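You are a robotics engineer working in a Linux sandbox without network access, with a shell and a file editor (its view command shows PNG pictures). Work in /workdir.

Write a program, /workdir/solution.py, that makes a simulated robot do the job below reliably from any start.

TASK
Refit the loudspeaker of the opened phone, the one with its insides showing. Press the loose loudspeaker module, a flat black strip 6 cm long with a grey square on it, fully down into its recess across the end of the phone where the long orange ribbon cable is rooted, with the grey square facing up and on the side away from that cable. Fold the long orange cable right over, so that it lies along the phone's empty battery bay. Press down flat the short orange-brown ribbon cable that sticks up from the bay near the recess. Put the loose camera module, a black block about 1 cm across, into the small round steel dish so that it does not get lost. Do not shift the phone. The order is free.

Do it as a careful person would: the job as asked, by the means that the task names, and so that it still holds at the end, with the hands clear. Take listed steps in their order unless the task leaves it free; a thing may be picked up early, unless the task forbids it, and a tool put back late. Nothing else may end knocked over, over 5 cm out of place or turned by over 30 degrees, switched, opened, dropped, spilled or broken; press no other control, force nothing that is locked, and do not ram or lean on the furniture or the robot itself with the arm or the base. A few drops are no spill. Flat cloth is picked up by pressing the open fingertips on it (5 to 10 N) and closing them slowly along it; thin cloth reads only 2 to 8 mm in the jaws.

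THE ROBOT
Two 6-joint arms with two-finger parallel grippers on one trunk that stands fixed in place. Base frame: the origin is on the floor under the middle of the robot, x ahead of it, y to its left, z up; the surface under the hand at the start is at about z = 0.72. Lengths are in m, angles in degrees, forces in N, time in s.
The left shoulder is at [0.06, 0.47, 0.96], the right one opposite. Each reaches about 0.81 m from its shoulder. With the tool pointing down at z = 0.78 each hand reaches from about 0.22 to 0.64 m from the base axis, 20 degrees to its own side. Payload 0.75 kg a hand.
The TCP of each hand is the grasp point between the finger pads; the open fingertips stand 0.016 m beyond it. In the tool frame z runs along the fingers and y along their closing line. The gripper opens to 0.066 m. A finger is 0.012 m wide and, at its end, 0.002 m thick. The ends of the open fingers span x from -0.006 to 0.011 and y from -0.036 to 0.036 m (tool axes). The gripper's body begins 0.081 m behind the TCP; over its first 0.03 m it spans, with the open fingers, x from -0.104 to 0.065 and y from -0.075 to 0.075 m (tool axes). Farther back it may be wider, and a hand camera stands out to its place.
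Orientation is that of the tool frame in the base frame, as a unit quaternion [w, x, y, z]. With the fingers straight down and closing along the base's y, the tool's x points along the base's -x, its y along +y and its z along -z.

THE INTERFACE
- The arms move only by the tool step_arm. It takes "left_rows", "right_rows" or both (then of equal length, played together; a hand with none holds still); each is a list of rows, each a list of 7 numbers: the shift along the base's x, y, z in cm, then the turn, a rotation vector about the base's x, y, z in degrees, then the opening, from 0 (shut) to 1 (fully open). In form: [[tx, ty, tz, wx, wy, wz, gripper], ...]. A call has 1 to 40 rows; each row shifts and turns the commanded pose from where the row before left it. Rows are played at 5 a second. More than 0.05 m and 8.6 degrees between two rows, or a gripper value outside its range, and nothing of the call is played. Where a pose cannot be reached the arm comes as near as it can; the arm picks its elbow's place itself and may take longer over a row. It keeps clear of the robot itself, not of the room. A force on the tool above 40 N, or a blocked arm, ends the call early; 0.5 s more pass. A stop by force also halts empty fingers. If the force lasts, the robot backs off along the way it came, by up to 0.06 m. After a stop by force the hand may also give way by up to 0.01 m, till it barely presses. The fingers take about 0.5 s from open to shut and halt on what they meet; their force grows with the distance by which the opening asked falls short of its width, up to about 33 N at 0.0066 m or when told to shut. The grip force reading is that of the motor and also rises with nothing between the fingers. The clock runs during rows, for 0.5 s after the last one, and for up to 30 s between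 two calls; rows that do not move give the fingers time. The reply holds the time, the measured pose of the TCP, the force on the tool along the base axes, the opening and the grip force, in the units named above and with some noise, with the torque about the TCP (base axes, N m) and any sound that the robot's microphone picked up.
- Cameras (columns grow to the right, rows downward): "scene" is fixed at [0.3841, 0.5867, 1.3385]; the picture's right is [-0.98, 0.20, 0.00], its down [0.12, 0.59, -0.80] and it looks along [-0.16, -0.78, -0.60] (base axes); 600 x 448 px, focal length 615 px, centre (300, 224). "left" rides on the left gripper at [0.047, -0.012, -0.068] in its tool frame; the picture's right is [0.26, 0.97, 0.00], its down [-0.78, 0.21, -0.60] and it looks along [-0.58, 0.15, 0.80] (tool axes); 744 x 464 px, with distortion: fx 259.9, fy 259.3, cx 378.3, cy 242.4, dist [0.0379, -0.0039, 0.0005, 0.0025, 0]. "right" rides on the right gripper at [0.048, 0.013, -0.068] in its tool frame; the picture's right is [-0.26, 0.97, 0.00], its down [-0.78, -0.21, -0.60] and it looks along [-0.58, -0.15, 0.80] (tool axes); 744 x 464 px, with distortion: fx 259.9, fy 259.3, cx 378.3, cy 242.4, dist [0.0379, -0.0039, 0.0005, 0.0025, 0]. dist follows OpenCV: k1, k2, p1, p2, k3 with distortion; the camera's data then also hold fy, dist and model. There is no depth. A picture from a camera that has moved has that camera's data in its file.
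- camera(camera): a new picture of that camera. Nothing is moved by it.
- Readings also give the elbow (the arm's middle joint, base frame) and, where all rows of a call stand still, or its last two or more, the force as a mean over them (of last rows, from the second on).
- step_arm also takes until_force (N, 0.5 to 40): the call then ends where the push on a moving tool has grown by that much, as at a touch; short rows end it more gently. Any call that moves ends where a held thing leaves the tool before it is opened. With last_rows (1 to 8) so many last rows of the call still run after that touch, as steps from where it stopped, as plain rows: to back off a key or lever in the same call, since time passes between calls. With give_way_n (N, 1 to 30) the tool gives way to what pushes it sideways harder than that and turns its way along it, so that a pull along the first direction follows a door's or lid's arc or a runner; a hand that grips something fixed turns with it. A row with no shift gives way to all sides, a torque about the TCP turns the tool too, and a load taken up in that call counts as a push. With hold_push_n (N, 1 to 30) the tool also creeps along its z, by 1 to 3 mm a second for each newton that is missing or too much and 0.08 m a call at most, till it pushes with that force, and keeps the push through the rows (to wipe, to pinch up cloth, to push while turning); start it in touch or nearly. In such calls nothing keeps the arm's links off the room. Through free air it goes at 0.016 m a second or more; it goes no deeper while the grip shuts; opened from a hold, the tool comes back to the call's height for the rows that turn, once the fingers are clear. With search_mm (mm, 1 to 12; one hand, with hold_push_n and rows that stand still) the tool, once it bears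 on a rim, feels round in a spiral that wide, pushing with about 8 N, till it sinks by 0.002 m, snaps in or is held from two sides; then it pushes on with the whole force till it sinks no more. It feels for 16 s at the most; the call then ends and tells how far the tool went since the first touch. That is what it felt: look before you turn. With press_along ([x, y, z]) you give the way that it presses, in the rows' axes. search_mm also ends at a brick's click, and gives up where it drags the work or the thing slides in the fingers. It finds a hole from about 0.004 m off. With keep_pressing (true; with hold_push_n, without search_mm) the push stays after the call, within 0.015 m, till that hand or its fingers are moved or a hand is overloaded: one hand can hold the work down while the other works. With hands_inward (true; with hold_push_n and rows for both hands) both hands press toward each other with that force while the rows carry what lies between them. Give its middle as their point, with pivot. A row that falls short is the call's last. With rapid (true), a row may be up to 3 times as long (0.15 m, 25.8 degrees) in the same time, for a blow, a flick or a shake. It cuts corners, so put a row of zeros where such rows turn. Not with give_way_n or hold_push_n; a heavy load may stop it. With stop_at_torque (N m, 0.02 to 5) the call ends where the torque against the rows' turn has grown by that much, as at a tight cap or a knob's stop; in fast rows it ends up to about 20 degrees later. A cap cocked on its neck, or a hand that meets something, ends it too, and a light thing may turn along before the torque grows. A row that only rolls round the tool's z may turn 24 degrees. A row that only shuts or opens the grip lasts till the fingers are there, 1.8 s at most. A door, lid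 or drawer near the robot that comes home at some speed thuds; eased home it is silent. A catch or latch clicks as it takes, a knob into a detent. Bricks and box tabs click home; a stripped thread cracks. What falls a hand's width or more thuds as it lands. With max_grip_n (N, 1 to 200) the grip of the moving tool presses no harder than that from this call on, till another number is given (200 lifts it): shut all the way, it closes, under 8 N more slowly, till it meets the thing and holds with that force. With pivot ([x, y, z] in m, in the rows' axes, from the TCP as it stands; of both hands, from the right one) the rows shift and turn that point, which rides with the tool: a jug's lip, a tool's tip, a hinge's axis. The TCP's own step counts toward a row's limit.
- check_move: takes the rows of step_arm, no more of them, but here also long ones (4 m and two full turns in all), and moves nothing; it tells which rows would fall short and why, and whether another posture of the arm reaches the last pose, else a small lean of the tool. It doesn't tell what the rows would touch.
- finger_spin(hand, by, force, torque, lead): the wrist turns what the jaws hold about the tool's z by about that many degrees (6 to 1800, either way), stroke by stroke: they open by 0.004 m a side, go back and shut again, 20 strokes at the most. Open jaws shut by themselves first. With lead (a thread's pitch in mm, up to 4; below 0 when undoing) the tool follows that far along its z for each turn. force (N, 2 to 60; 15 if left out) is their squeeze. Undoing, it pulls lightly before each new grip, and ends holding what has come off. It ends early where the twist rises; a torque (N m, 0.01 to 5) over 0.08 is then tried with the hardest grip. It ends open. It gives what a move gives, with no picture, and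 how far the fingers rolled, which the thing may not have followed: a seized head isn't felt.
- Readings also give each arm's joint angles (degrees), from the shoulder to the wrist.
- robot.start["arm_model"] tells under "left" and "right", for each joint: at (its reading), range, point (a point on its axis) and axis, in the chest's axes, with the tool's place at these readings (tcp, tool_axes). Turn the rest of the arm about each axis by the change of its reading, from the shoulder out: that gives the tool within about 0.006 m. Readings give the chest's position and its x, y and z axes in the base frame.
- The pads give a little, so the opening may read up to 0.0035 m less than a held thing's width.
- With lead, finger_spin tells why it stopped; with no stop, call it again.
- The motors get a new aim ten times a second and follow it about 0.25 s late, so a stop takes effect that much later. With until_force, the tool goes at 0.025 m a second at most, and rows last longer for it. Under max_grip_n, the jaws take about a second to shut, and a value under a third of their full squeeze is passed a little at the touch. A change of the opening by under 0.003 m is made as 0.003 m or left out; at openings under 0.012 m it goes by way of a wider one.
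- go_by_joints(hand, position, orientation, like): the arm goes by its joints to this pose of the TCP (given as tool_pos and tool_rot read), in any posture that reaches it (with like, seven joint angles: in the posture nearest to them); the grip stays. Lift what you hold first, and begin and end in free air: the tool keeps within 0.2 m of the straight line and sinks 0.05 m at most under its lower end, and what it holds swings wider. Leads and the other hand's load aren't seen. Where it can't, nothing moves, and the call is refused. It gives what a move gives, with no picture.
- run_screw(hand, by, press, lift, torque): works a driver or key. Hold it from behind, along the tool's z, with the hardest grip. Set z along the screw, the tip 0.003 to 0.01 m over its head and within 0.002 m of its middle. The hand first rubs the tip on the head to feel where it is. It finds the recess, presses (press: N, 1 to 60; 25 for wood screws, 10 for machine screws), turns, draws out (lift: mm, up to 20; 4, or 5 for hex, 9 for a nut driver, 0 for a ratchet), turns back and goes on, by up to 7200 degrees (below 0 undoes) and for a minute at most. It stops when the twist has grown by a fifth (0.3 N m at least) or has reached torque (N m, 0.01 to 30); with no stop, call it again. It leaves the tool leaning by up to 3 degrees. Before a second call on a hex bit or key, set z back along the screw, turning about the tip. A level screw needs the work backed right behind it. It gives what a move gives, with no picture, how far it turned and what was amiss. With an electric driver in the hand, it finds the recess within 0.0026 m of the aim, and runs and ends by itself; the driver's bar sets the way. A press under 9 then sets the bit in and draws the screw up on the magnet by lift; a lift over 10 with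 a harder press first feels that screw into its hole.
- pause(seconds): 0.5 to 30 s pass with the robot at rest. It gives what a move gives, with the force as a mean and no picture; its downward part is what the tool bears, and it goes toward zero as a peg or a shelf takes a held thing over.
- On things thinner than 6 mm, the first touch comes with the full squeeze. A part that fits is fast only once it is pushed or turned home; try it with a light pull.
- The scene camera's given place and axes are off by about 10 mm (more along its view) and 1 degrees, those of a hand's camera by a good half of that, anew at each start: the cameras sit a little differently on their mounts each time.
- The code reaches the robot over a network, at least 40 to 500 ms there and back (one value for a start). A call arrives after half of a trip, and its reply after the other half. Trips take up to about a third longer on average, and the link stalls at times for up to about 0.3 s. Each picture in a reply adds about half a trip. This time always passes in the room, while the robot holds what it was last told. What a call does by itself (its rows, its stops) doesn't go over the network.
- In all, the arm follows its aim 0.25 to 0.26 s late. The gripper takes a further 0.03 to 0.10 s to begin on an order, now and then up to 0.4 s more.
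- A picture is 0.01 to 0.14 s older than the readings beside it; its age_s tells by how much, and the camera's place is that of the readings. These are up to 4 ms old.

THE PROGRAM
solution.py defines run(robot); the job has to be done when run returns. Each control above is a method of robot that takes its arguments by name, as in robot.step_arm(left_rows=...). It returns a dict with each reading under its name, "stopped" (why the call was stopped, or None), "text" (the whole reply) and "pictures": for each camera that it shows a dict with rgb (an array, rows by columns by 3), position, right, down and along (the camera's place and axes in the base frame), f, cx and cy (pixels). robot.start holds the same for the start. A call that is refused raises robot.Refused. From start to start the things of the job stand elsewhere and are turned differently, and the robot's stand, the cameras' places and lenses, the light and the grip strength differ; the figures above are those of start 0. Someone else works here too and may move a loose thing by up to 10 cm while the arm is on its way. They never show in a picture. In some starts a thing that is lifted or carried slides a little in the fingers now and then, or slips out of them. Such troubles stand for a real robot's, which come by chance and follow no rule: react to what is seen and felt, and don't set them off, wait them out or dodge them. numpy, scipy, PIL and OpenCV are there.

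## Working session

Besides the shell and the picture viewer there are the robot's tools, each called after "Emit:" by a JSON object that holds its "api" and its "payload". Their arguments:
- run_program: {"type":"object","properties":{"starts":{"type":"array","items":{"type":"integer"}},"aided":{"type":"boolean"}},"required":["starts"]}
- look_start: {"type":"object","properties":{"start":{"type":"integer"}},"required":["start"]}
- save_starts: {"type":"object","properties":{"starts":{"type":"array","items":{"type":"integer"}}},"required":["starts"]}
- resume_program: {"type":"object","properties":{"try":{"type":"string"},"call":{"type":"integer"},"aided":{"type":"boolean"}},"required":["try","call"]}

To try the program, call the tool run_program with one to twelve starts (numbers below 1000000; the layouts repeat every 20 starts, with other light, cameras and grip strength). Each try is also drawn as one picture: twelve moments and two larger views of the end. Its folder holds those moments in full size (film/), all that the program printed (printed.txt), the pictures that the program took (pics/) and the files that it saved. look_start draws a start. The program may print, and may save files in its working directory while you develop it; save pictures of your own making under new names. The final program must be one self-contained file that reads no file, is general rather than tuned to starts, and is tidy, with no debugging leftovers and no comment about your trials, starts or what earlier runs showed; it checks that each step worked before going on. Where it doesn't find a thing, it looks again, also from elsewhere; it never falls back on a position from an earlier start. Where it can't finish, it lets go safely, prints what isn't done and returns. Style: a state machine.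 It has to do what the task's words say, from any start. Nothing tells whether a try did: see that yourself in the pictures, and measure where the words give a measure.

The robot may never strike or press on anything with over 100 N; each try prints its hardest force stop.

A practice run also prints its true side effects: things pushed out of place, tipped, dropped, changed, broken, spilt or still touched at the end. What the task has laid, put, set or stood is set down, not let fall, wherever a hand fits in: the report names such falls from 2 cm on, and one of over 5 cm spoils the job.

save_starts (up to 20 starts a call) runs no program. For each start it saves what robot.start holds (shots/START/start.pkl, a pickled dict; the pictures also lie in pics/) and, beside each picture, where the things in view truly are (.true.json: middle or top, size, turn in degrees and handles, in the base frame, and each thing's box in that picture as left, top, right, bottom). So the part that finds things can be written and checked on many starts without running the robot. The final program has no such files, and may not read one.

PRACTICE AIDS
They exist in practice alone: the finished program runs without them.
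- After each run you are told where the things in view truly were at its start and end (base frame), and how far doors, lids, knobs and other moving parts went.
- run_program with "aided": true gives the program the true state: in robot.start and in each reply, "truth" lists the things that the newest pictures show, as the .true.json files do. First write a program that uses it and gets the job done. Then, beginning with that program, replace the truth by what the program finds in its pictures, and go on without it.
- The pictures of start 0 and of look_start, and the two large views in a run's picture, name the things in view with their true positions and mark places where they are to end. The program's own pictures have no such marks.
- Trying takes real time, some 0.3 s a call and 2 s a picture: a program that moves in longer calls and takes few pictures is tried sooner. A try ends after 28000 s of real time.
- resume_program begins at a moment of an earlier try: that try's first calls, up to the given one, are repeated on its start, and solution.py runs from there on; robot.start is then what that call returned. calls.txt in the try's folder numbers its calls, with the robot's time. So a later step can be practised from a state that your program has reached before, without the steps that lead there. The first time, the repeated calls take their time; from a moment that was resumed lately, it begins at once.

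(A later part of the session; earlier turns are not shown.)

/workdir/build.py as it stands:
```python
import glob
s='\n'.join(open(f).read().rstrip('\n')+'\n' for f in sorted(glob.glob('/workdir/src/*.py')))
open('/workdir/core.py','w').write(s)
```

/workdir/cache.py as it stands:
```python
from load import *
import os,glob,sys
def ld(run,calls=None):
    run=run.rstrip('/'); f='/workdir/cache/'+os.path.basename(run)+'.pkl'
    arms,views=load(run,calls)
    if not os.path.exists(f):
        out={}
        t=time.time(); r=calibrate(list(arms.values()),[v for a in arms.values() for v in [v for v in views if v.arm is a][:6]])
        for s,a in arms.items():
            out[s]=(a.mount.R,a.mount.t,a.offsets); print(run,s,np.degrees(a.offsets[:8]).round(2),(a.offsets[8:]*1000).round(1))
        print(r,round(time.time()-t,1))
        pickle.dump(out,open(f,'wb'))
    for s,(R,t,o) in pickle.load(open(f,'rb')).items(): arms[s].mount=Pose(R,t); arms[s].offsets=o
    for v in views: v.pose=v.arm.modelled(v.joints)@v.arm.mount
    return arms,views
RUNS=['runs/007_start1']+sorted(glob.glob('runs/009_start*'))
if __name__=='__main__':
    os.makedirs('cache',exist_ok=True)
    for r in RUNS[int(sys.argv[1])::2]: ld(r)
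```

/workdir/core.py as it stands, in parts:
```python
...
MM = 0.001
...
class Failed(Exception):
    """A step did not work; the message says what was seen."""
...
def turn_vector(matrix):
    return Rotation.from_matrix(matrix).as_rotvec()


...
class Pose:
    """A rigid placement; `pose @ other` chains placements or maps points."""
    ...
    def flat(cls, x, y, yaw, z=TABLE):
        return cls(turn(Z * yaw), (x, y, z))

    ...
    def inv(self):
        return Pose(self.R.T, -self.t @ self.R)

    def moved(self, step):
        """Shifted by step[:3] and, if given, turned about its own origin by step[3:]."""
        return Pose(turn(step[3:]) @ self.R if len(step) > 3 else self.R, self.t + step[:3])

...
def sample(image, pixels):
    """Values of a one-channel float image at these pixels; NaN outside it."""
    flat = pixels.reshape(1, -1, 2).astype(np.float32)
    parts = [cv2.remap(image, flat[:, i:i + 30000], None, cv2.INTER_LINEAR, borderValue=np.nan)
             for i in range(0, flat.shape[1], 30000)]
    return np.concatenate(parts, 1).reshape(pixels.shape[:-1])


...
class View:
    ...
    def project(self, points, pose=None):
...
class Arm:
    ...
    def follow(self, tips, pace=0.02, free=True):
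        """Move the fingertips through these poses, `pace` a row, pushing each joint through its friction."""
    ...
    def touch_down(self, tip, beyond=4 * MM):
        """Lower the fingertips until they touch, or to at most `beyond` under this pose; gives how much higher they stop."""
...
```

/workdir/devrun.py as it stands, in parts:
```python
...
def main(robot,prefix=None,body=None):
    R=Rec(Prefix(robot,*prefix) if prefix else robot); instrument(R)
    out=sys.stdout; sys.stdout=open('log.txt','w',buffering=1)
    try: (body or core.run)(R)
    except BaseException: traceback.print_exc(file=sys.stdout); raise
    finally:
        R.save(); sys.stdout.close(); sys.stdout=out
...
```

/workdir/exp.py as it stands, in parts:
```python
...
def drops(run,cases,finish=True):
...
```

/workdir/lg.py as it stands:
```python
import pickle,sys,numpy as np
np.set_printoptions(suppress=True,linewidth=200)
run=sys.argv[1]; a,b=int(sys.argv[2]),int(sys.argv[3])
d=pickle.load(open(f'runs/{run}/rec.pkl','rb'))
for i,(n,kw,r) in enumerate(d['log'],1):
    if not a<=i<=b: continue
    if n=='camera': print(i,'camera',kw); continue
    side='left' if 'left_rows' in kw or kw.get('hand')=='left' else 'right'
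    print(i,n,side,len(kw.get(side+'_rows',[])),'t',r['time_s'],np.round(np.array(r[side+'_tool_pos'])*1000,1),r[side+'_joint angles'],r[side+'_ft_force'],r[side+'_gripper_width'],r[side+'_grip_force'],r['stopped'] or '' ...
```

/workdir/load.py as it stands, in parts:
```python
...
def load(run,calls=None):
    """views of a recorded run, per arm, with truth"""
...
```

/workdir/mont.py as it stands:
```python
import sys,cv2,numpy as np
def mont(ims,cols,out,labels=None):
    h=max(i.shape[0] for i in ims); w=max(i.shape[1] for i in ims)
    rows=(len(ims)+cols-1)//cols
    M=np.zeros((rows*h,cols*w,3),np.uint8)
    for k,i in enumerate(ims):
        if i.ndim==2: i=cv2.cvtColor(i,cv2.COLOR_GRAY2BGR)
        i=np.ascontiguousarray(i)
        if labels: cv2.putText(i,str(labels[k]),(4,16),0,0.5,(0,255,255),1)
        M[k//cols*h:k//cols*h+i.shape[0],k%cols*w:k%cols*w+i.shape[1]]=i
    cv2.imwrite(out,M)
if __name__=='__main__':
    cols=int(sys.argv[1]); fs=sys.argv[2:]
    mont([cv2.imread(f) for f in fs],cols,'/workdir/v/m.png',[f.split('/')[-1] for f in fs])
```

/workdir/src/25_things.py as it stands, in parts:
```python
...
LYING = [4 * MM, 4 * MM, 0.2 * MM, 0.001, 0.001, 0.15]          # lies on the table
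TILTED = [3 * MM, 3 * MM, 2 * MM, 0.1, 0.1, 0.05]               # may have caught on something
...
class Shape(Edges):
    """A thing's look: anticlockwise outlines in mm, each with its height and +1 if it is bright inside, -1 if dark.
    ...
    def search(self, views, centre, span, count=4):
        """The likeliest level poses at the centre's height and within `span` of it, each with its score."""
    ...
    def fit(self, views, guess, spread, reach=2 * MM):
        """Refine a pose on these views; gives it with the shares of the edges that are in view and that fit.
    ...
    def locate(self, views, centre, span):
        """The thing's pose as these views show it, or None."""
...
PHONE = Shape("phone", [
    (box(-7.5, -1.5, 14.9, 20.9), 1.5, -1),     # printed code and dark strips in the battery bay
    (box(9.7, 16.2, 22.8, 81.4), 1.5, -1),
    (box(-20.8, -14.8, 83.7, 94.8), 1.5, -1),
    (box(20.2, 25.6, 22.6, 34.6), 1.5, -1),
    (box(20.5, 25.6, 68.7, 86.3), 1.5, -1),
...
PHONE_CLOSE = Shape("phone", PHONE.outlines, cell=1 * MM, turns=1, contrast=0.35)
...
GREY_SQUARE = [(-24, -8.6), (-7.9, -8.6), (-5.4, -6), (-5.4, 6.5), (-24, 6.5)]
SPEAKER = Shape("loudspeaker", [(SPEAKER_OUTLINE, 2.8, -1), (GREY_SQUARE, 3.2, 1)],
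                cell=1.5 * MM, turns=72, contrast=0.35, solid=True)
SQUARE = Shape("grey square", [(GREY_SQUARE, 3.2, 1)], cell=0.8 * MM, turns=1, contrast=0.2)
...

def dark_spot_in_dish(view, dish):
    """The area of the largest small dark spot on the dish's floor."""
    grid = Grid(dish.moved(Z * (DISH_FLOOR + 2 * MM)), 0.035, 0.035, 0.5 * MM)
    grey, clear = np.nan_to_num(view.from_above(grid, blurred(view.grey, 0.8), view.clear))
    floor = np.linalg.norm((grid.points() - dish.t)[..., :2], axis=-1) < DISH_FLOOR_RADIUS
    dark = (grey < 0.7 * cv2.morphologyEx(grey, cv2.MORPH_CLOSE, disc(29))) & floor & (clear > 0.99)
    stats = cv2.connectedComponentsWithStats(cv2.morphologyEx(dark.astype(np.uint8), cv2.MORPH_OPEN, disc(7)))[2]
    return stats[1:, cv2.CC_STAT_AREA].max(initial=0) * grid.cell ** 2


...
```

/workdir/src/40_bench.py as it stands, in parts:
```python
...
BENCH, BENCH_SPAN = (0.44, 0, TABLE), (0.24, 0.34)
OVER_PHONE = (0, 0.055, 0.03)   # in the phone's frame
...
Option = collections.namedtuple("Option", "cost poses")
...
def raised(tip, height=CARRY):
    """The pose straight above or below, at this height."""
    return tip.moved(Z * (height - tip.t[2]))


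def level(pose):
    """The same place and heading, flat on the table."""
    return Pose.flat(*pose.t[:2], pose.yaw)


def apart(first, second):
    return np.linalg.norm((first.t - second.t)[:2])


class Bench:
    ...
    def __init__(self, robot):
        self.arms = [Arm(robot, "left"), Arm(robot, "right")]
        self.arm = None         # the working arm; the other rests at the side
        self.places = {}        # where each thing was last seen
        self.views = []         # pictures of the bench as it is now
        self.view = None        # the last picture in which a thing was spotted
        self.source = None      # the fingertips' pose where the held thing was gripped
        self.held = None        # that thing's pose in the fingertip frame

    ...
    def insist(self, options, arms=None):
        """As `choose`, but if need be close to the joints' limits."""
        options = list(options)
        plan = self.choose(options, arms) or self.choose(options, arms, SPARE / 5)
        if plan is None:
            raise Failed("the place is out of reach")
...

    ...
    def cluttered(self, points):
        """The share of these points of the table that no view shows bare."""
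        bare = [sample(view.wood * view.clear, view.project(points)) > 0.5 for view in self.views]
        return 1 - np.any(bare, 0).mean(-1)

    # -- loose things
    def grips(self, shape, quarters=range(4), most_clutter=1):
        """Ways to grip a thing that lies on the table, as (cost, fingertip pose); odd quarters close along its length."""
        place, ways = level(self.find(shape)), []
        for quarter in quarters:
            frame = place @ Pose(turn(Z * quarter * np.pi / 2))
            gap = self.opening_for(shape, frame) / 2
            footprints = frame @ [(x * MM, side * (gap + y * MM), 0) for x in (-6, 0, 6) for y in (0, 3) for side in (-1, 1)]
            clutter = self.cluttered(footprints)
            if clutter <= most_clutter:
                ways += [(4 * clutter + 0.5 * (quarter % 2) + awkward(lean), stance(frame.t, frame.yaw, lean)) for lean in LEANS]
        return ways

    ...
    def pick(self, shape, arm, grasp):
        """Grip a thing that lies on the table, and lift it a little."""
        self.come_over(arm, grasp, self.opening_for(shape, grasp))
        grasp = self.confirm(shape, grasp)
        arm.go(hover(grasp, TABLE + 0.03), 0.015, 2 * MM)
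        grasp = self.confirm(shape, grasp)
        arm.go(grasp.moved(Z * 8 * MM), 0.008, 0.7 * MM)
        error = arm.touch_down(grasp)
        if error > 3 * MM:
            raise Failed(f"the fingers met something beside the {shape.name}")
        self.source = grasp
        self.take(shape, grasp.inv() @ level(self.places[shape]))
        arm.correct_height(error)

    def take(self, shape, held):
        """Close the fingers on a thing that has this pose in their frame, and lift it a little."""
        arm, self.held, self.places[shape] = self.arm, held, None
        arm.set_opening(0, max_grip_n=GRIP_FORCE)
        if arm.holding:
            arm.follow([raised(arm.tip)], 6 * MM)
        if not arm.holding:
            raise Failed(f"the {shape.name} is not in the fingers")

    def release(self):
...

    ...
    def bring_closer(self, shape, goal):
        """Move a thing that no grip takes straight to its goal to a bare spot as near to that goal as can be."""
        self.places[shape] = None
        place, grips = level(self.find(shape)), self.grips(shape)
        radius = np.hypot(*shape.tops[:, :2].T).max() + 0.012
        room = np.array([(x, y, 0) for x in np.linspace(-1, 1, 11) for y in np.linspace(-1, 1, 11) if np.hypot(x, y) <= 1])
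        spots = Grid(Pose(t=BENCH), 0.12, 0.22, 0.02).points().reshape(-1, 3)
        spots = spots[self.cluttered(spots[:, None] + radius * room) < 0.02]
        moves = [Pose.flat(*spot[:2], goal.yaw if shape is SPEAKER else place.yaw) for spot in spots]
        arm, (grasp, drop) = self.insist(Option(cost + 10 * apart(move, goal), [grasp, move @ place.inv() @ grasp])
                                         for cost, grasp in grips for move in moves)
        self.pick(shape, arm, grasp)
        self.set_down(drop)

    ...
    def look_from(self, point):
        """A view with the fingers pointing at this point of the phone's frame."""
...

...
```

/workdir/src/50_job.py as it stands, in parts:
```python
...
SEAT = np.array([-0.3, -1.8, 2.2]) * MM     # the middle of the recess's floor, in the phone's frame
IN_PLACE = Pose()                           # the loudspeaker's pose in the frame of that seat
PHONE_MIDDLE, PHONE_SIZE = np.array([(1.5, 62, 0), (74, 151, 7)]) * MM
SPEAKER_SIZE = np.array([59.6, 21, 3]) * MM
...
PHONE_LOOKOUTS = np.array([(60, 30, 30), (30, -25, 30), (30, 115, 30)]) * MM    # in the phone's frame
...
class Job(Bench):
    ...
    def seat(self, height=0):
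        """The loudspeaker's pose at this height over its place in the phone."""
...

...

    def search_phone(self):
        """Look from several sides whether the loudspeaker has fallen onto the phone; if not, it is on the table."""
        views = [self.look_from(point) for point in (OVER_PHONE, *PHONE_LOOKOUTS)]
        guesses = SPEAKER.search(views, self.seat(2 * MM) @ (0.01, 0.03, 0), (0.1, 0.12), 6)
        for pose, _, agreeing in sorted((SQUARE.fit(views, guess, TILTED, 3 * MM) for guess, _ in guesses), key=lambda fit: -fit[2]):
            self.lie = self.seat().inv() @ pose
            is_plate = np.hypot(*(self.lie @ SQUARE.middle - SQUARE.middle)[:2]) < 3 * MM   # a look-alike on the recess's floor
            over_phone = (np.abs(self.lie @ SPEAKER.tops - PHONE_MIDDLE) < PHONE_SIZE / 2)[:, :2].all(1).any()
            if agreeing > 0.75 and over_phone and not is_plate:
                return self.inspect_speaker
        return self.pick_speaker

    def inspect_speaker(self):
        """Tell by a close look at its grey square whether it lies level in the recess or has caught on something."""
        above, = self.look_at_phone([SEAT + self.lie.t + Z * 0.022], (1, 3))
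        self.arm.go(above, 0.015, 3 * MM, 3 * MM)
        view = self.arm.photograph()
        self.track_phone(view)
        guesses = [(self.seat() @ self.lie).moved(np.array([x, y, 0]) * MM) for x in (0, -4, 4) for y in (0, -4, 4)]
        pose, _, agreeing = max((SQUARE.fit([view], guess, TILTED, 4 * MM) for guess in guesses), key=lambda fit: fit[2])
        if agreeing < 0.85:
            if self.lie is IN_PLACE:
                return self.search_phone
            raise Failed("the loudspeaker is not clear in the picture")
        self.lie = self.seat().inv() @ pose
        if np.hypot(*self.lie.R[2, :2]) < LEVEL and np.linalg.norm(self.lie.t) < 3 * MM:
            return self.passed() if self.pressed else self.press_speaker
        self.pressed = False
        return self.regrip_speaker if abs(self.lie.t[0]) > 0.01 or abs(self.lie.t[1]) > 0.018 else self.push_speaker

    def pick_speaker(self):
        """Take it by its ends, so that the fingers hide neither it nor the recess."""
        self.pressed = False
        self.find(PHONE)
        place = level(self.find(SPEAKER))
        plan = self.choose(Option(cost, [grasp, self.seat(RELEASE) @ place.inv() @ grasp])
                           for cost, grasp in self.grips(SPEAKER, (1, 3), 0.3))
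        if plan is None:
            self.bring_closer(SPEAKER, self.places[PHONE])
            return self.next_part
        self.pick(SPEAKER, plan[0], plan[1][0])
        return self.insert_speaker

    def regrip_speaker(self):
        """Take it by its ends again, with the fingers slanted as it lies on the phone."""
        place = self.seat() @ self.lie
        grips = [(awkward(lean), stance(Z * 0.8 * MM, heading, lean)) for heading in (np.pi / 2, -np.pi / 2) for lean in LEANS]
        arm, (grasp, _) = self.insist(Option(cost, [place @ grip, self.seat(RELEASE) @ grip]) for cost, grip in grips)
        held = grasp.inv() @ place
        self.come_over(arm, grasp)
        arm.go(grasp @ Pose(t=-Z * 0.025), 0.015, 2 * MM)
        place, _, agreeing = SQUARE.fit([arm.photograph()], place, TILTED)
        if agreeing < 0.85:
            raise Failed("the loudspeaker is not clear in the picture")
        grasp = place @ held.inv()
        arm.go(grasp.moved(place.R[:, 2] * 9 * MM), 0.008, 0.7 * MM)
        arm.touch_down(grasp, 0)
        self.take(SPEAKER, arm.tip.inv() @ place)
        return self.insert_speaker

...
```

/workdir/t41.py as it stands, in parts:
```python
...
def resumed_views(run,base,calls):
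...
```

```bash
cd /workdir && python3 lg.py 027_start43 54 54 | cut -c90-; grep -h picked runs/02[1-3]*/log.txt | awk '{print $3}' | sort -n | uniq -c | awk '{printf "%s x%s, ",$2,$1}'; python3 - <<'E'
s=open('src/50_job.py').read()
a=s.index('    def search_phone'); b=s.index('    def inspect_speaker')
s=s[:a]+'''    def search_phone(self):
        """Look from several sides whether the loudspeaker has fallen onto the phone; if not, it is on the table."""
        views = [self.look_from(point) for point in (OVER_PHONE, *PHONE_LOOKOUTS)]
        for guess, _ in SPEAKER.search(views, self.seat(2 * MM) @ (0.01, 0.03, 0), (0.1, 0.12), 6):
            pose, _, agreeing = SQUARE.fit(views, guess, TILTED, 3 * MM)
            self.lie = self.seat().inv() @ pose
            is_plate = np.hypot(*(self.lie @ SQUARE.middle - SQUARE.middle)[:2]) < 3 * MM   # a look-alike on the recess's floor
            if agreeing > 0.75 and not is_plate and has_black_body(views[0], pose):
                over_phone = (np.abs(self.lie @ SPEAKER.tops - PHONE_MIDDLE) < PHONE_SIZE / 2)[:, :2].all(1).any()
                return self.inspect_speaker if over_phone else self.pick_speaker
        return self.pick_speaker

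'''+s[b:]
s=s.replace('''        if agreeing < 0.85:
            if self.lie is IN_PLACE:''','''        if agreeing < 0.85 or not has_black_body(view, pose):
            if self.lie is IN_PLACE:''')
s=s.replace('''        arm.touch_down(grasp, 0)
        self.take(''','''        if arm.touch_down(grasp, 0) > 2 * MM:
            raise Failed("the fingers met something beside the loudspeaker")
        self.take(''')
open('src/50_job.py','w').write(s)
s=open('src/25_things.py').read()
s=s.replace('''def dark_spot_in_dish''','''def has_black_body(view, speaker):
    """Whether a loudspeaker with this pose would be black wherever it is not grey, as far as the view shows it."""
    body = view.project(speaker @ np.array([(x, y, 3) for x in range(0, 25, 3) for y in (-6, -3, 0, 3)]) / 1000)
    dark = sample(view.light, body) < 0.75 * sample(view.light, view.project(speaker @ SQUARE.middle))
    return (dark | (sample(view.clear, body) < 0.99)).mean() > 0.85


def dark_spot_in_dish''').replace("speaker @ np.array([(x, y, 3) for x in range(0, 25, 3) for y in (-6, -3, 0, 3)]) / 1000","speaker @ SPEAKER_BODY")
s=s.replace("SPEAKER = Shape(","SPEAKER_BODY = np.array([(x, y, 3) for x in range(0, 25, 3) for y in (-6, -3, 0, 3)]) * MM\nSPEAKER = Shape(")
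open('src/25_things.py','w').write(s)
s=open('src/40_bench.py').read()
s=s.replace('''        if arm.holding:
            arm.follow([raised(arm.tip)], 6 * MM)
        if not arm.holding:
            raise Failed(f"the {shape.name} is not in the fingers")
''','''        if not arm.holding or not -5 * MM < arm.opening - np.ptp((held @ shape.tops)[:, 1]) < 1 * MM:
            self.release()
            raise Failed(f"the fingers did not close on the {shape.name} alone")
        arm.follow([raised(arm.tip)], 6 * MM)
        if not arm.holding:
            raise Failed(f"the {shape.name} is not in the fingers")
''')
open('src/40_bench.py','w').write(s)
E
python3 build.py; cat > t42.py <<'E'
from cache import *
import re
for run in sorted(glob.glob('runs/02[23]*')):
    L=open(run+'/log.txt').read()
    calls=[int(m[1]) for m in re.finditer(r'\[(\d+)\]   LIE',L)]
    if not calls: continue
    arms,views=ld(run,set(calls)); ph=PHONE.locate(views[:12],BENCH,BENCH_SPAN); out=[]
    for v in views[12:]:
        if v.call not in calls: continue
        p=PHONE_CLOSE.fit([v],level(ph),LYING)[0]; seat=Pose.flat(*(p@SEAT)[:2],p.yaw,p.t[2]+SEAT[2])
        pose,_,a=max((SQUARE.fit([v],seat.moved(np.array([x,y,0])*MM),TILTED,4*MM) for x in(0,-4,4) for y in (0,-4,4)),key=lambda f:f[2])
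        r=sample(v.light,v.project(pose@SPEAKER_BODY))/sample(v.light,v.project(pose@SQUARE.middle))
        out.append(f'{a:.2f}:{np.median(r):.2f}/{np.percentile(r,88):.2f}')
    print(run[5:],*out[:4])
E
python3 t42.py 2>&1 | grep "^02"
```

```text
] [2.7, 1.6, 7.1] 0.0145 19.2 
6.8 x7, 6.9 x2, 7.0 x17, 7.1 x1, 7.2 x1, 58.1 x6, 58.2 x25, 58.3 x6, 022_start40 0.99:0.43/0.50 1.00:0.38/0.58 1.00:0.42/0.54
022_start41 1.00:0.41/0.49 1.00:0.40/0.46 1.00:0.44/0.53 0.99:0.44/0.53
022_start42 1.00:0.43/0.53 1.00:0.44/0.51 1.00:0.44/0.51 1.00:0.43/0.56
022_start43 1.00:0.40/0.54 0.99:0.39/0.53 1.00:0.40/0.54
022_start44 0.99:0.44/0.56 1.00:0.42/0.53 1.00:0.42/0.56
022_start46 1.00:0.42/0.55 1.00:0.41/0.49 1.00:0.38/0.47
022_start47 1.00:0.40/0.50 1.00:0.40/0.54 1.00:0.42/0.50
022_start48 1.00:0.42/0.52 0.99:0.44/0.53 1.00:0.43/0.56
023_start41 1.00:0.40/0.51 1.00:0.42/0.52 1.00:0.41/0.48
023_start42 1.00:0.44/0.51 1.00:0.46/0.51 1.00:0.42/0.49
023_start43 1.00:0.40/0.54 1.00:0.40/0.52 0.99:0.41/0.54
023_start47 1.00:0.42/0.51 1.00:0.42/0.56 1.00:0.42/0.55
023_start50 1.00:0.40/0.50 1.00:0.40/0.52 0.99:0.41/0.51
023_start51 1.00:0.42/0.50 1.00:0.40/0.56 1.00:0.43/0.53
```

```bash
cd /workdir && sed -i 's/not -5 \* MM < arm.opening/not -7 * MM < arm.opening/' src/40_bench.py && sed -i 's/dark = sample(view.light, body) < 0.75/dark = sample(view.light, body) < 0.7/' src/25_things.py && python3 build.py
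```

```text
(no output)
```

Emit:
{"api": "resume_program", "payload": {"try": "023_start43", "call": 104, "aided": true}}

```text
start 43: the program ran to its end; ended at 898 s after 345 calls; force stops 0; side effects: none; picture: runs/028_start43/film.png
truly, at the start (base frame, m): old loudspeaker module middle [0.487, -0.05, 0.722], turned -90.0 degrees; phone speaker seat top [0.342, -0.128, 0.722], turned -92.0 degrees; wide orange flat cable middle [0.375, -0.125, 0.742], turned to 60.0 degrees (shut 0.0, open 180.0); short brown flat cable middle [0.321, -0.102, 0.738], turned to 52.0 degrees (shut 0.0, open 100.0); front camera module middle [0.532, -0.003, 0.722], turned -30.0 degrees; steel screw dish middle [0.523, -0.245, 0.728], turned -177.0 degrees; wide cable plug middle [0.389, -0.162, 0.791], turned to -11.0 degrees (shut -25.0, open 1.0); wide cable middle middle [0.382, -0.142, 0.768], turned to -7.1 degrees (shut -25.0, open 1.0); old phone battery pull tab middle [0.436, -0.244, 0.722], turned to -9.0 degrees (shut -9.0, open 180.0); old phone battery middle [0.408, -0.216, 0.722], turned -136.0 degrees; old phone battery lead middle [0.43, -0.165, 0.723], turned to -0.1 degrees (shut -10.0, open 170.0); perforated tweezer leaf middle [0.341, 0.107, 0.726], turned to 1.7 degrees (shut 0.0, open 2.0); fine tweezers middle [0.343, 0.075, 0.724], turned 1.0 degrees; fine tweezer leaf middle [0.335, 0.068, 0.724], turned to 8.2 degrees (shut 0.0, open 8.0); precision screwdriver middle [0.389, 0.094, 0.726], turned -37.0 degrees; perforated tweezers middle [0.333, 0.112, 0.723], turned 147.0 degrees
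truly, at the end (base frame, m): old loudspeaker module middle [0.417, -0.043, 0.722], turned -92.0 degrees; phone speaker seat top [0.342, -0.125, 0.722], turned -93.0 degrees; wide orange flat cable middle [0.372, -0.096, 0.727], turned to 180.0 degrees (shut 0.0, open 180.0); short brown flat cable middle [0.322, -0.091, 0.723], turned to -0.0 degrees (shut 0.0, open 100.0); front camera module middle [0.523, -0.243, 0.726], turned -32.0 degrees; steel screw dish middle [0.523, -0.245, 0.728], turned -177.0 degrees; old phone battery pull tab middle [0.436, -0.244, 0.722], turned to -9.0 degrees (shut -9.0, open 180.0); old phone battery middle [0.408, -0.216, 0.722], turned -136.0 degrees; brackets drawer middle [0.549, -0.433, 0.788], slid to 0.0 (shut 0.0, open 0.105); old blue toothbrush middle [0.347, 0.204, 0.727], turned -90.0 degrees; stickers box middle [0.523, 0.242, 0.754], turned -45.0 degrees; amber heat tape roll middle [0.483, 0.208, 0.74], turned -90.0 degrees; old phone battery lead middle [0.43, -0.165, 0.723], turned to -0.1 degrees (shut -10.0, open 170.0); clear parts tub middle [0.51, 0.198, 0.75], turned -46.0 degrees; small parts cabinet middle [0.545, -0.52, 0.798], turned 90.0 degrees; blue solder wick spool middle [0.524, 0.242, 0.73], turned -90.0 degrees
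truly, parts that move: wide orange flat cable turns from 0 (shut) to 180 (open) degrees: 60 at the start, 60 to 180 on the way, 180 at the end; short brown flat cable turns from 0 (shut) to 100 (open) degrees: 52 at the start, -0 to 52 on the way, -0 at the end; wide cable plug turns from -25 (shut) to 1 (open) degrees: -11 at the start, -11 to -3.3 on the way, -3.3 at the end; wide cable middle turns from -25 (shut) to 1 (open) degrees: -7.1 at the start, -7.1 to 1 on the way, 1 at the end; old phone battery pull tab turns from -9 (shut) to 180 (open) degrees: -9 at the start, -9 to -9 on the way, -9 at the end; old phone battery lead turns from -10 (shut) to 170 (open) degrees: -0.1 at the start, -0.1 to -0.1 on the way, -0.1 at the end; perforated tweezer leaf turns from 0 (shut) to 2 (open) degrees: 1.7 at the start, 1.7 to 1.7 on the way, 1.7 at the end; fine tweezer leaf turns from 0 (shut) to 8 (open) degrees: 8.2 at the start, 8.2 to 8.2 on the way, 8.2 at the end
```

```bash
cd /workdir && grep -v "^   \[call" runs/028_start43/log.txt | grep -E "##|touch|clutter|Error" | cut -c1-170
```

```text
[11]   clutter 0.0
[11]   clutter 0.0
[27]   touch [ 0.1  0.8 -0.3] [-7.6 -5.7  8.8]
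## DROP 70 38 0 25
## -> pick_speaker [-25.3  16.8   5. ] [  9.2 -21.2  96.3] TRUE [69.8 36.5  0. ] yaw 3.0 tilt 0 seat [0.342, -0.128, 0.722] -92.0
[50]   clutter 0.33
[50]   clutter 0.33
[56]   clutter 0.0
[56]   clutter 0.33
[56]   clutter 0.0
[56]   clutter 0.33
[65]   touch [0.2 0.6 0.1] [-7.4 -8.8  9.1]
## -> pick_speaker [-26.2  15.5   5.9] [ 20.1   3.7 106.2] TRUE [116.5 -11.9   0. ] yaw 0.0 tilt 0 seat [0.34, -0.128, 0.722] -92.0
[88]   clutter 0.0
[88]   clutter 0.0
[98]   touch [ 0.3  0.4 -0.1] [-8.3 -6.9  7.8]
## DROP -20 4 3 25
## -> inspect_speaker [-17.8   0.8   5.7] [10.6  6.3  4.6] TRUE [-17.   -0.6   6. ] yaw 4.0 tilt 12 seat [0.34, -0.128, 0.722] -92.0
## -> regrip_speaker [-18.3   0.1   4.2] [9.5 6.3 5. ] TRUE [-17.   -0.6   6. ] yaw 4.0 tilt 12 seat [0.34, -0.128, 0.722] -92.0
[135]   touch [-0.6 -0.2 -0.2] [-7.5 -6.8  3.9]
## after regrip_speaker TRUE [-17.   -0.6  23. ] yaw 4.0 tilt 11 seat [0.339, -0.128, 0.722] -92.0
## DROP 50 28 0 25
## -> pick_speaker [30.3 85.4  1.4] [ 4.7 -2.9 90.1] TRUE [50.1 26.8  5. ] yaw 0.0 tilt 11 seat [0.339, -0.128, 0.722] -92.0
[157]   clutter 0.5
[157]   clutter 0.5
[163]   clutter 0.0
[163]   clutter 0.5
[163]   clutter 0.0
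[163]   clutter 0.5
## TROUBLE pick_speaker the loudspeaker is not where it was
## -> pick_speaker [-25.4  17.    4.5] [  7.  -22.9  96.3] TRUE [50.1 26.8  5. ] yaw 0.0 tilt 11 seat [0.339, -0.128, 0.722] -92.0
[189]   clutter 0.5
[189]   clutter 0.5
[195]   clutter 0.0
[195]   clutter 0.5
[195]   clutter 0.0
[195]   clutter 0.5
## TROUBLE pick_speaker the loudspeaker is not where it was
## -> pick_speaker [30.6 85.   2.1] [ 3.3 -8.3 89. ] TRUE [50.1 26.8  5. ] yaw 0.0 tilt 11 seat [0.339, -0.128, 0.722] -92.0
[221]   clutter 0.5
[221]   clutter 0.5
[227]   clutter 0.0
[227]   clutter 0.5
[227]   clutter 0.0
[227]   clutter 0.5
## TROUBLE pick_speaker the loudspeaker is not where it was
## -> pick_speaker [-24.6  17.1   4.9] [ 11.8 -18.9  96. ] TRUE [50.1 26.8  5. ] yaw 0.0 tilt 11 seat [0.339, -0.128, 0.722] -92.0
[253]   clutter 0.5
[253]   clutter 0.5
[259]   clutter 0.0
[259]   clutter 0.5
[259]   clutter 0.0
[259]   clutter 0.5
[270]   touch [-0.6 -0.2 -0.4] [ 1.2 -0.2  8.7]
## -> pick_speaker [-27.9  10.7  -1.9] [ -4.7  43.5 106.6] TRUE [75.  87.7  0. ] yaw 0.0 tilt 0 seat [0.339, -0.128, 0.722] -92.0
[293]   clutter 0.0
[293]   clutter 0.0
[300]   touch [1.9 2.7 7.4] [-10.  -10.3  13.5]
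## TROUBLE pick_speaker the fingers met something beside the loudspeaker
[304]   clutter 0.17
[304]   clutter 0.17
[316]   touch [3.3 2.  7.7] [-10.4 -12.4  12.6]
## TROUBLE pick_speaker the fingers met something beside the loudspeaker
[320]   clutter 0.17
[320]   clutter 0.17
[328]   touch [2.8 2.  7.6] [-10.5 -10.6  12. ]
## TROUBLE pick_speaker the fingers met something beside the loudspeaker
[332]   clutter 0.17
[332]   clutter 0.17
[341]   touch [1.4 2.3 7.5] [-11.6 -14.1  12.7]
## TROUBLE pick_speaker the fingers met something beside the loudspeaker
```

```bash
cd /workdir && cat > t43.py <<'E'
from t41 import *
import re
r1=lambda a:np.round(np.asarray(a)*1000,1)
cases=[]
for run in ('025_start43','026_start43','027_start43','028_start43'):
    L=open(f'runs/{run}/log.txt').read(); rec=pickle.load(open(f'runs/{run}/rec.pkl','rb'))['log']
    cams=[i+1 for i,c in enumerate(rec) if c[0]=='camera']; del rec
    pat=r'\[(\d+)\] == search_phone' if run[:3]!='025' else r'\[(\d+)\] == check_speaker'
    seen=set(); gs=[]
    for m in re.finditer(pat,L):
        t=re.search(r'TRUE (\[[^\]]*\] yaw \S+ tilt \d+) seat \[0\.3[34]\d*, -0.128',L[m.end():m.end()+6000])
        if not t or t[1] in seen or (run[:3]=='025' and len(gs)>2) or (run[:3]=='027' and gs): continue
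        seen.add(t[1]); gs.append(([c for c in cams if c>int(m[1])][:4],t[1]))
    ph,V=resumed_views(run,'023_start43',{c for g,_ in gs for c in g})
    for g,t in gs:
        views=[V[c] for c in g]; p=PHONE.fit(views[:1],level(ph),LYING,4*MM)[0]
        seat=Pose.flat(*(p@SEAT)[:2],p.yaw,p.t[2]+SEAT[2])
        print(run[:3],t)
        for k,(guess,sc) in enumerate(SPEAKER.search(views,seat.moved(Z*2*MM)@(0.01,0.03,0),(0.1,0.12),6)):
            out=[]
            for mode in range(2):
                pose=guess if mode==0 else SPEAKER.fit(views,guess,TILTED,4*MM)[0]
                pose=SQUARE.fit(views,pose,TILTED,5*MM)[0]
                pose,_,a=SQUARE.fit(views,pose,TILTED); l=seat.inv()@pose
                if a>0.6: out.append(f'm{mode} {a:.2f} {has_black_body(views[0],pose)} {r1(l.t)} {np.degrees(turn_vector(l.R)).round()}')
            if out: print(f'    {k} {sc:.2f}',' | '.join(out))
    del V
E
python3 t43.py 2>&1 | grep -v "^runs\|^None"
```

```text
025 [57. 30.  4.] yaw 0.0 tilt 9
    0 0.72 m0 1.00 False [57.1 31.   2.3] [ 0. 10. -1.] | m1 1.00 False [57.1 31.   2.3] [ 0. 10. -1.]
    2 0.49 m0 0.96 True [ 0.4  2.3 -3.2] [ 1.  1. -0.] | m1 0.96 True [ 0.4  2.3 -3.2] [ 1.  1. -0.]
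    4 0.46 m0 0.65 False [-19.5 110.3   3.7] [ -6.  -5. -92.] | m1 0.65 False [-19.6 110.4   3.5] [ -6.  -4. -91.]
025 [44.2 24.6  6. ] yaw 1.0 tilt 13
    0 0.53 m0 1.00 True [43.9 25.5  4. ] [ 1. 14.  1.] | m1 1.00 True [43.9 25.6  4. ] [ 1. 14.  1.]
    2 0.48 m0 0.95 True [ 0.4  2.5 -3.1] [ 1.  1. -0.] | m1 0.95 True [ 0.4  2.5 -3.1] [ 1.  1. -0.]
    3 0.46 m0 0.65 False [-19.3 110.5   3.7] [ -7.  -5. -90.] | m1 0.67 False [-19.3 110.5   3.7] [ -7.  -4. -90.]
025 [27.4 18.   7. ] yaw 1.0 tilt 1
    0 0.58 m0 0.96 True [ 0.7  2.6 -2.2] [ 2.  0. -0.] | m1 0.96 True [ 0.7  2.6 -2.2] [ 2.  0. -0.]
    1 0.56 m0 1.00 True [27.3 18.6  5.9] [ 0. -1.  0.] | m1 1.00 True [27.3 18.6  5.9] [ 0. -1.  0.]
    3 0.46 m0 0.65 False [-19.2 110.3   4.2] [ -8.  -5. -90.] | m1 0.66 False [-19.2 110.3   4.2] [ -8.  -5. -90.]
026 [15.8  5.6  7. ] yaw -1.0 tilt 1
    2 0.49 m0 1.00 True [15.8  6.1  5.5] [ 1. -1. -1.] | m1 1.00 True [15.8  6.1  5.5] [ 1. -1. -1.]
    3 0.45 m0 0.68 False [-19.5 110.6   3.5] [ -6.  -5. -91.] | m1 0.69 False [-19.5 110.6   3.5] [ -6.  -5. -91.]
    5 0.43 m0 0.65 False [ -5.6 125.9   6.1] [ 13. -13.   1.] | m1 0.63 False [ -5.5 125.6   6.3] [ 13. -12.  -0.]
026 [-19.    0.3   7. ] yaw 5.0 tilt 2
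    0 0.58 m0 1.00 True [-19.1   1.8   5.5] [0. 1. 4.] | m1 1.00 True [-19.1   1.8   5.5] [0. 1. 4.]
    5 0.43 m0 0.64 False [ -5.3 125.5   6.5] [ 11. -12.   1.] | m1 0.64 False [ -5.3 125.5   6.5] [ 11. -12.   1.]
026 [14.3 -8.5  7. ] yaw -6.0 tilt 18
    0 0.53 m0 0.99 True [13.8 -7.8  5.8] [-17.  -3.  -6.] | m1 0.99 True [13.8 -7.8  5.8] [-17.  -3.  -6.]
    2 0.46 m0 0.65 False [-19.8 110.6   3. ] [ -7.  -4. -90.] | m1 0.64 False [-19.8 110.7   2.8] [ -7.  -3. -89.]
    5 0.43 m0 0.66 False [ -6.  126.    5.2] [ 12. -11.   1.] | m1 0.66 False [ -6.  126.    5.2] [ 12. -11.   1.]
027 [70.7 39.5  0. ] yaw -2.0 tilt 0
    0 0.80 m0 1.00 False [71.1 39.9 -1.5] [ 0.  1. -3.] | m1 1.00 False [71.1 39.9 -1.5] [ 0.  1. -3.]
    2 0.50 m0 0.96 True [ 0.7  2.4 -2.2] [ 1.  1. -0.] | m1 0.96 True [ 0.7  2.4 -2.2] [ 2.  1. -0.]
    3 0.49 m0 0.90 False [41.6 39.1 -0.8] [  2.  -1. 177.] | m1 0.90 False [41.6 39.1 -0.8] [  2.  -1. 177.]
    4 0.46 m0 0.63 False [-19.4 110.2   4.2] [ -5.  -5. -91.] | m1 0.64 False [-19.4 110.2   4.2] [ -5.  -5. -91.]
028 [69.8 36.5  0. ] yaw 3.0 tilt 0
    0 0.82 m0 1.00 False [70.  37.3 -1.6] [0. 1. 3.] | m1 1.00 False [70.  37.3 -1.6] [0. 1. 3.]
    2 0.50 m0 0.90 False [40.7 33.7 -1.3] [  -0.    0. -177.] | m1 0.90 False [40.7 33.7 -1.3] [  -1.    0. -177.]
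    3 0.50 m0 0.96 True [ 0.5  2.2 -2.6] [ 1.  1. -0.] | m1 0.95 True [ 0.6  2.2 -2.5] [ 1.  1. -0.]
    5 0.46 m0 0.64 False [-19.6 110.5   3.1] [ -7.  -3. -90.] | m1 0.60 False [-19.6 110.7   2.6] [ -8.  -1. -87.]
028 [116.5 -11.9   0. ] yaw 0.0 tilt 0
    1 0.51 m0 0.95 True [ 0.5  2.4 -2.5] [ 1.  1. -0.] | m1 0.96 True [ 0.5  2.4 -2.5] [ 1.  1. -0.]
    2 0.49 m0 0.91 False [ 86.  -12.7   0.4] [  -6.   -1. -180.] | m1 0.91 False [ 86.  -12.7   0.4] [  -6.   -1. -180.]
    3 0.48 m0 0.62 False [-19.5 110.3   3.8] [ -6.  -3. -90.] | m1 0.61 False [-19.4 110.3   3.8] [ -6.  -3. -90.]
028 [-17.   -0.6   6. ] yaw 4.0 tilt 12
    0 0.54 m0 1.00 True [-17.7   0.7   5.5] [11.  6.  5.] | m1 1.00 True [-17.7   0.7   5.5] [11.  6.  5.]
    2 0.48 m0 0.63 False [-19.2 110.1   4.4] [ -7.  -4. -91.] | m1 0.63 False [-19.2 110.2   4.4] [ -7.  -4. -91.]
    5 0.42 m1 0.63 False [-26.9  37.9  -4.4] [-40. -38.  83.]
028 [50.1 26.8  5. ] yaw 0.0 tilt 11
    0 0.57 m0 1.00 False [48.6 28.3  3.7] [ 1. 12.  0.] | m1 1.00 False [48.6 28.3  3.7] [ 1. 12.  0.]
    2 0.50 m0 0.96 True [ 0.5  2.5 -2.5] [ 1.  1. -0.] | m1 0.96 True [ 0.5  2.5 -2.5] [ 1.  1. -0.]
    3 0.48 m0 0.64 False [-19.4 110.4   3.8] [ -6.  -5. -91.] | m1 0.64 False [-19.3 110.6   3.3] [ -9.  -1. -87.]
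028 [75.  87.7  0. ] yaw 0.0 tilt 0
    0 0.76 m0 1.00 False [73.4 89.3 -1.3] [-0.  0.  1.] | m1 1.00 False [73.4 89.3 -1.3] [-0.  0.  1.]
    1 0.50 m0 0.96 True [ 0.5  2.5 -2.5] [ 2.  1. -0.] | m1 0.96 True [ 0.5  2.5 -2.5] [ 2.  1. -0.]
    2 0.50 m0 0.91 False [44.  86.9 -1. ] [  -1.   -0. -179.] | m1 0.91 False [44.  86.8 -1. ] [  -1.   -0. -179.]
    3 0.48 m0 0.62 False [-19.4 110.2   4.2] [ -6.  -5. -91.] | m1 0.62 False [-19.4 110.2   4.2] [ -6.  -5. -91.]
```

```bash
cd /workdir && python3 - <<'E'
s=open('src/25_things.py').read()
a=s.index('def has_black_body'); b=s.index('def dark_spot_in_dish')
s=s[:a]+'''def has_black_body(views, speaker):
    """Whether the views show black where a loudspeaker with this pose has its body."""
    dark = []
    for view in views:
        pixels = view.project(speaker @ np.vstack([SQUARE.middle, SPEAKER_BODY]))
        light, clear = sample(view.light, pixels), sample(view.clear, pixels) > 0.99
        dark += list(light[1:][clear[1:] & clear[0]] < 0.7 * light[0])
    return len(dark) > 10 and np.mean(dark) > 0.85


'''+s[b:]
open('src/25_things.py','w').write(s)
s=open('src/50_job.py').read()
a=s.index('        for guess, _ in SPEAKER.search(views'); b=s.index('    def inspect_speaker')
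s=s[:a]+'''        plate = self.seat() @ SQUARE.middle     # the recess's floor has a look-alike of the grey square
        guesses = SPEAKER.search(views, self.seat(2 * MM) @ (0.01, 0.03, 0), (0.1, 0.12), 8)
        fits = [SQUARE.fit(views, SQUARE.fit(views, guess, TILTED, 5 * MM)[0], TILTED) for guess, _ in guesses]
        for pose, _, agreeing in sorted(fits, key=lambda fit: -fit[2]):
            if agreeing > 0.8 and np.hypot(*(pose @ SQUARE.middle - plate)[:2]) > 5 * MM and has_black_body(views, pose):
                self.lie = self.seat().inv() @ pose
                over_phone = (np.abs(self.lie @ SPEAKER.tops - PHONE_MIDDLE) < PHONE_SIZE / 2)[:, :2].all(1).any()
                return self.inspect_speaker if over_phone and self.lie.t[2] > -0.5 * MM else self.pick_speaker
        return self.pick_speaker

'''+s[b:]
s=s.replace('has_black_body(view, pose)','has_black_body([view], pose)').replace('[(1.5, 62, 0), (74, 151, 7)]','[(2, 62, 0), (74, 151, 7)]')
s=s.replace("self.grips(SPEAKER, (1, 3), 0.3))","self.grips(SPEAKER, (1, 3), 0.2))")
open('src/50_job.py','w').write(s)
s=open('src/40_bench.py').read()
s=s.replace('''        """The share of these points of the table that no view shows bare."""
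        bare = [sample(view.wood * view.clear, view.project(points)) > 0.5 for view in self.views]
        return 1 - np.any(bare, 0).mean(-1)
''','''        """The share of these points of the table that no view shows bare, or where the fingers have met something."""
        bare = np.any([sample(view.wood * view.clear, view.project(points)) > 0.5 for view in self.views], 0)
        for bump in self.bumps:
            bare &= np.linalg.norm(points - bump, axis=-1) > 8 * MM
        return 1 - bare.mean(-1)
''')
s=s.replace("for x in (-6, 0, 6) for y in (0, 3) for side in (-1, 1)]","for x in (-6, 0, 6) for y in (0, 3, 6) for side in (-1, 1)]")
s=s.replace('''        if error > 3 * MM:
''','''        if error > 3 * MM:
            self.bumps += [grasp @ (Y * side * arm.opening / 2) for side in (-1, 1)]
''')
s=s.replace('''        self.source = None      #''','''        self.bumps = []         # places where the fingers could not get down to the table
        self.source = None      #''')
s=s.replace("radius = np.hypot(*shape.tops[:, :2].T).max() + 0.012","radius = np.hypot(*shape.tops[:, :2].T).max() + 0.018")
s=s.replace('''        spots = spots[self.cluttered(spots[:, None] + radius * room) < 0.02]
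        moves = [Pose.flat(*spot[:2], goal.yaw if shape is SPEAKER else place.yaw) for spot in spots]
        arm, (grasp, drop) = self.insist(Option(cost + 10 * apart(move, goal), [grasp, move @ place.inv() @ grasp])
                                         for cost, grasp in grips for move in moves)
''','''        moves = [(20 * clutter, Pose.flat(*spot[:2], goal.yaw if shape is SPEAKER else place.yaw))
                 for spot, clutter in zip(spots, self.cluttered(spots[:, None] + radius * room)) if clutter < 0.05]
        arm, (grasp, drop) = self.insist(Option(cost + crowding + 10 * apart(move, goal), [grasp, move @ place.inv() @ grasp])
                                         for cost, grasp in grips for crowding, move in moves)
''')
open('src/40_bench.py','w').write(s)
s=open('t43.py').read().replace("has_black_body(views[0],pose)","has_black_body(views,pose)").replace("range(2)","range(1)").replace("a>0.6","a>0.8").replace("0.12),6","0.12),8")
open('t43.py','w').write(s)
E
python3 build.py; python3 t43.py 2>&1 | grep -v "^runs\|^None" | grep -v "True \[ 0\.[0-9]  2" | cut -c1-70 | tr '\n' ' ' | sed 's/ 02\([5-8]\)/\n02\1/g' | tr -s ' '
```

```text
025 [57. 30. 4.] yaw 0.0 tilt 9 0 0.72 m0 1.00 True [57.1 31. 2.3] [ 0. 10. -1.] 6 0.44 m0 0.90 False [28.1 29.2 7.5] [ 16. -1. 179.]
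025 [44.2 24.6 6. ] yaw 1.0 tilt 13 0 0.53 m0 1.00 True [43.9 25.5 4. ] [ 1. 14. 1.] 7 0.42 m0 0.96 False [-29. 0.5 -2.6] [ 2. -1. 180.]
025 [27.4 18. 7. ] yaw 1.0 tilt 1 1 0.56 m0 1.00 True [27.3 18.6 5.9] [ 0. -1. 0.] 6 0.43 m0 0.96 False [-28.7 0.6 -2. ] [ 1. -4. 180.]
026 [15.8 5.6 7. ] yaw -1.0 tilt 1 2 0.49 m0 1.00 True [15.8 6.1 5.5] [ 1. -1. -1.]
026 [-19. 0.3 7. ] yaw 5.0 tilt 2 0 0.58 m0 1.00 True [-19.1 1.8 5.5] [0. 1. 4.] 7 0.41 m0 0.92 False [-48.3 -2.5 6.2] [ -2. 1. -176.]
026 [14.3 -8.5 7. ] yaw -6.0 tilt 18 0 0.53 m0 0.99 True [13.8 -7.8 5.8] [-17. -3. -6.]
027 [70.7 39.5 0. ] yaw -2.0 tilt 0 0 0.80 m0 1.00 True [71.1 39.9 -1.5] [ 0. 1. -3.] 3 0.49 m0 0.90 False [41.6 39.1 -0.8] [ 2. -1. 177.] 7 0.42 m0 0.97 False [-28.7 0.6 -1.8] [ 1. -2. 180.]
028 [69.8 36.5 0. ] yaw 3.0 tilt 0 0 0.82 m0 1.00 True [70. 37.3 -1.6] [0. 1. 3.] 2 0.50 m0 0.90 False [40.7 33.7 -1.3] [ -0. 0. -177.]
028 [116.5 -11.9 0. ] yaw 0.0 tilt 0 2 0.49 m0 0.91 False [ 86. -12.7 0.4] [ -6. -1. -180.] 7 0.42 m0 0.99 True [115.4 -10.5 -1.6] [-0. 4. 0.]
028 [-17. -0.6 6. ] yaw 4.0 tilt 12 0 0.54 m0 1.00 True [-17.7 0.7 5.5] [11. 6. 5.]
028 [50.1 26.8 5. ] yaw 0.0 tilt 11 0 0.57 m0 1.00 True [48.6 28.3 3.7] [ 1. 12. 0.]
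028 [75. 87.7 0. ] yaw 0.0 tilt 0 0 0.76 m0 1.00 True [73.4 89.3 -1.3] [-0. 0. 1.] 2 0.50 m0 0.91 False [44. 86.9 -1. ] [ -1. -0. -179.] 
```

```bash
cd /workdir && python3 - <<'E'
s=open('src/50_job.py').read()
s=s.replace('''                over_phone = (np.abs(self.lie @ SPEAKER.tops - PHONE_MIDDLE) < PHONE_SIZE / 2)[:, :2].all(1).any()
                return self.inspect_speaker if over_phone and self.lie.t[2] > -0.5 * MM else self.pick_speaker
''','''                inside = np.abs(self.lie @ SPEAKER.tops - PHONE_MIDDLE) < PHONE_SIZE / 2 - 1.5 * MM
                return self.inspect_speaker if inside[:, :2].all(1).any() else self.pick_speaker
''')
open('src/50_job.py','w').write(s)
E
python3 build.py; cat > solution.py <<'E'
import sys; sys.path.insert(0,'/workdir')
import devrun,exp
def run(robot):
    q=open('/workdir/queue.txt').read().split('\n'); open('/workdir/queue.txt','w').write('\n'.join(q[1:]))
    devrun.main(robot,body=exp.drops(*eval(q[0])))
E
cat > queue.txt <<'E'
'023_start43',[(0,2.5,0,9)],False
'023_start51',[(0,-2.5,0,9)],False
'023_start42',[(3.5,0,0,9)],False
'023_start43',[(-3.5,0,0,9)],False
E
cat > xs.sh <<'E'
for r in "$@"; do for d in runs/${r}_*; do echo "=== $d"; grep -v "^   \[call" $d/log.txt | sed -n '/## DROP/,$p' | grep -E "##|touch|Error" | sed -E 's/ +/ /g; s/_speaker//g' | cut -c1-150; done; done
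E
```

```text
(no output)
```

Emit:
{"api": "resume_program", "payload": {"try": "023_start43", "call": 104, "aided": true}}

```text
start 43: the program ran to its end; ended at 386 s after 67 calls; force stops 0; side effects: none; picture: runs/029_start43/film.png
truly, at the start (base frame, m): old loudspeaker module middle [0.487, -0.05, 0.722], turned -90.0 degrees; phone speaker seat top [0.342, -0.128, 0.722], turned -92.0 degrees; wide orange flat cable middle [0.375, -0.125, 0.742], turned to 60.0 degrees (shut 0.0, open 180.0); short brown flat cable middle [0.321, -0.102, 0.738], turned to 52.0 degrees (shut 0.0, open 100.0); front camera module middle [0.532, -0.003, 0.722], turned -30.0 degrees; steel screw dish middle [0.523, -0.245, 0.728], turned -177.0 degrees; wide cable plug middle [0.389, -0.162, 0.791], turned to -11.0 degrees (shut -25.0, open 1.0); wide cable middle middle [0.382, -0.142, 0.768], turned to -7.1 degrees (shut -25.0, open 1.0); old phone battery pull tab middle [0.436, -0.244, 0.722], turned to -9.0 degrees (shut -9.0, open 180.0); old phone battery middle [0.408, -0.216, 0.722], turned -136.0 degrees; old phone battery lead middle [0.43, -0.165, 0.723], turned to -0.1 degrees (shut -10.0, open 170.0); perforated tweezer leaf middle [0.341, 0.107, 0.726], turned to 1.7 degrees (shut 0.0, open 2.0); fine tweezers middle [0.343, 0.075, 0.724], turned 1.0 degrees; fine tweezer leaf middle [0.335, 0.068, 0.724], turned to 8.2 degrees (shut 0.0, open 8.0); precision screwdriver middle [0.389, 0.094, 0.726], turned -37.0 degrees; perforated tweezers middle [0.333, 0.112, 0.723], turned 147.0 degrees
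truly, at the end (base frame, m): old loudspeaker module middle [0.343, -0.129, 0.724], turned -91.0 degrees; phone speaker seat top [0.342, -0.128, 0.722], turned -92.0 degrees; wide orange flat cable middle [0.371, -0.099, 0.727], turned to 180.0 degrees (shut 0.0, open 180.0); short brown flat cable middle [0.321, -0.094, 0.723], turned to -0.0 degrees (shut 0.0, open 100.0); front camera module middle [0.523, -0.243, 0.726], turned -32.0 degrees; steel screw dish middle [0.523, -0.245, 0.728], turned -177.0 degrees; old blue toothbrush middle [0.347, 0.204, 0.727], turned -90.0 degrees; old phone battery pull tab middle [0.436, -0.244, 0.722], turned to -9.0 degrees (shut -9.0, open 180.0); brackets drawer middle [0.549, -0.433, 0.788], slid to 0.0 (shut 0.0, open 0.105); old phone battery middle [0.408, -0.216, 0.722], turned -136.0 degrees; stickers box middle [0.523, 0.242, 0.754], turned -45.0 degrees; amber heat tape roll middle [0.483, 0.208, 0.74], turned -90.0 degrees; clear parts tub middle [0.51, 0.198, 0.75], turned -46.0 degrees; blue solder wick spool middle [0.524, 0.242, 0.73], turned -90.0 degrees; wipes box middle [0.552, 0.205, 0.761], turned -47.0 degrees; old phone battery lead middle [0.43, -0.165, 0.723], turned to -0.1 degrees (shut -10.0, open 170.0)
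truly, parts that move: wide orange flat cable turns from 0 (shut) to 180 (open) degrees: 60 at the start, 60 to 180 on the way, 180 at the end; short brown flat cable turns from 0 (shut) to 100 (open) degrees: 52 at the start, -0 to 52 on the way, -0 at the end; wide cable plug turns from -25 (shut) to 1 (open) degrees: -11 at the start, -11 to -3.3 on the way, -3.3 at the end; wide cable middle turns from -25 (shut) to 1 (open) degrees: -7.1 at the start, -7.1 to 1 on the way, 1 at the end; old phone battery pull tab turns from -9 (shut) to 180 (open) degrees: -9 at the start, -9 to -9 on the way, -9 at the end; old phone battery lead turns from -10 (shut) to 170 (open) degrees: -0.1 at the start, -0.1 to -0.1 on the way, -0.1 at the end; perforated tweezer leaf turns from 0 (shut) to 2 (open) degrees: 1.7 at the start, 1.7 to 1.7 on the way, 1.7 at the end; fine tweezer leaf turns from 0 (shut) to 8 (open) degrees: 8.2 at the start, 8.2 to 8.2 on the way, 8.2 at the end
```

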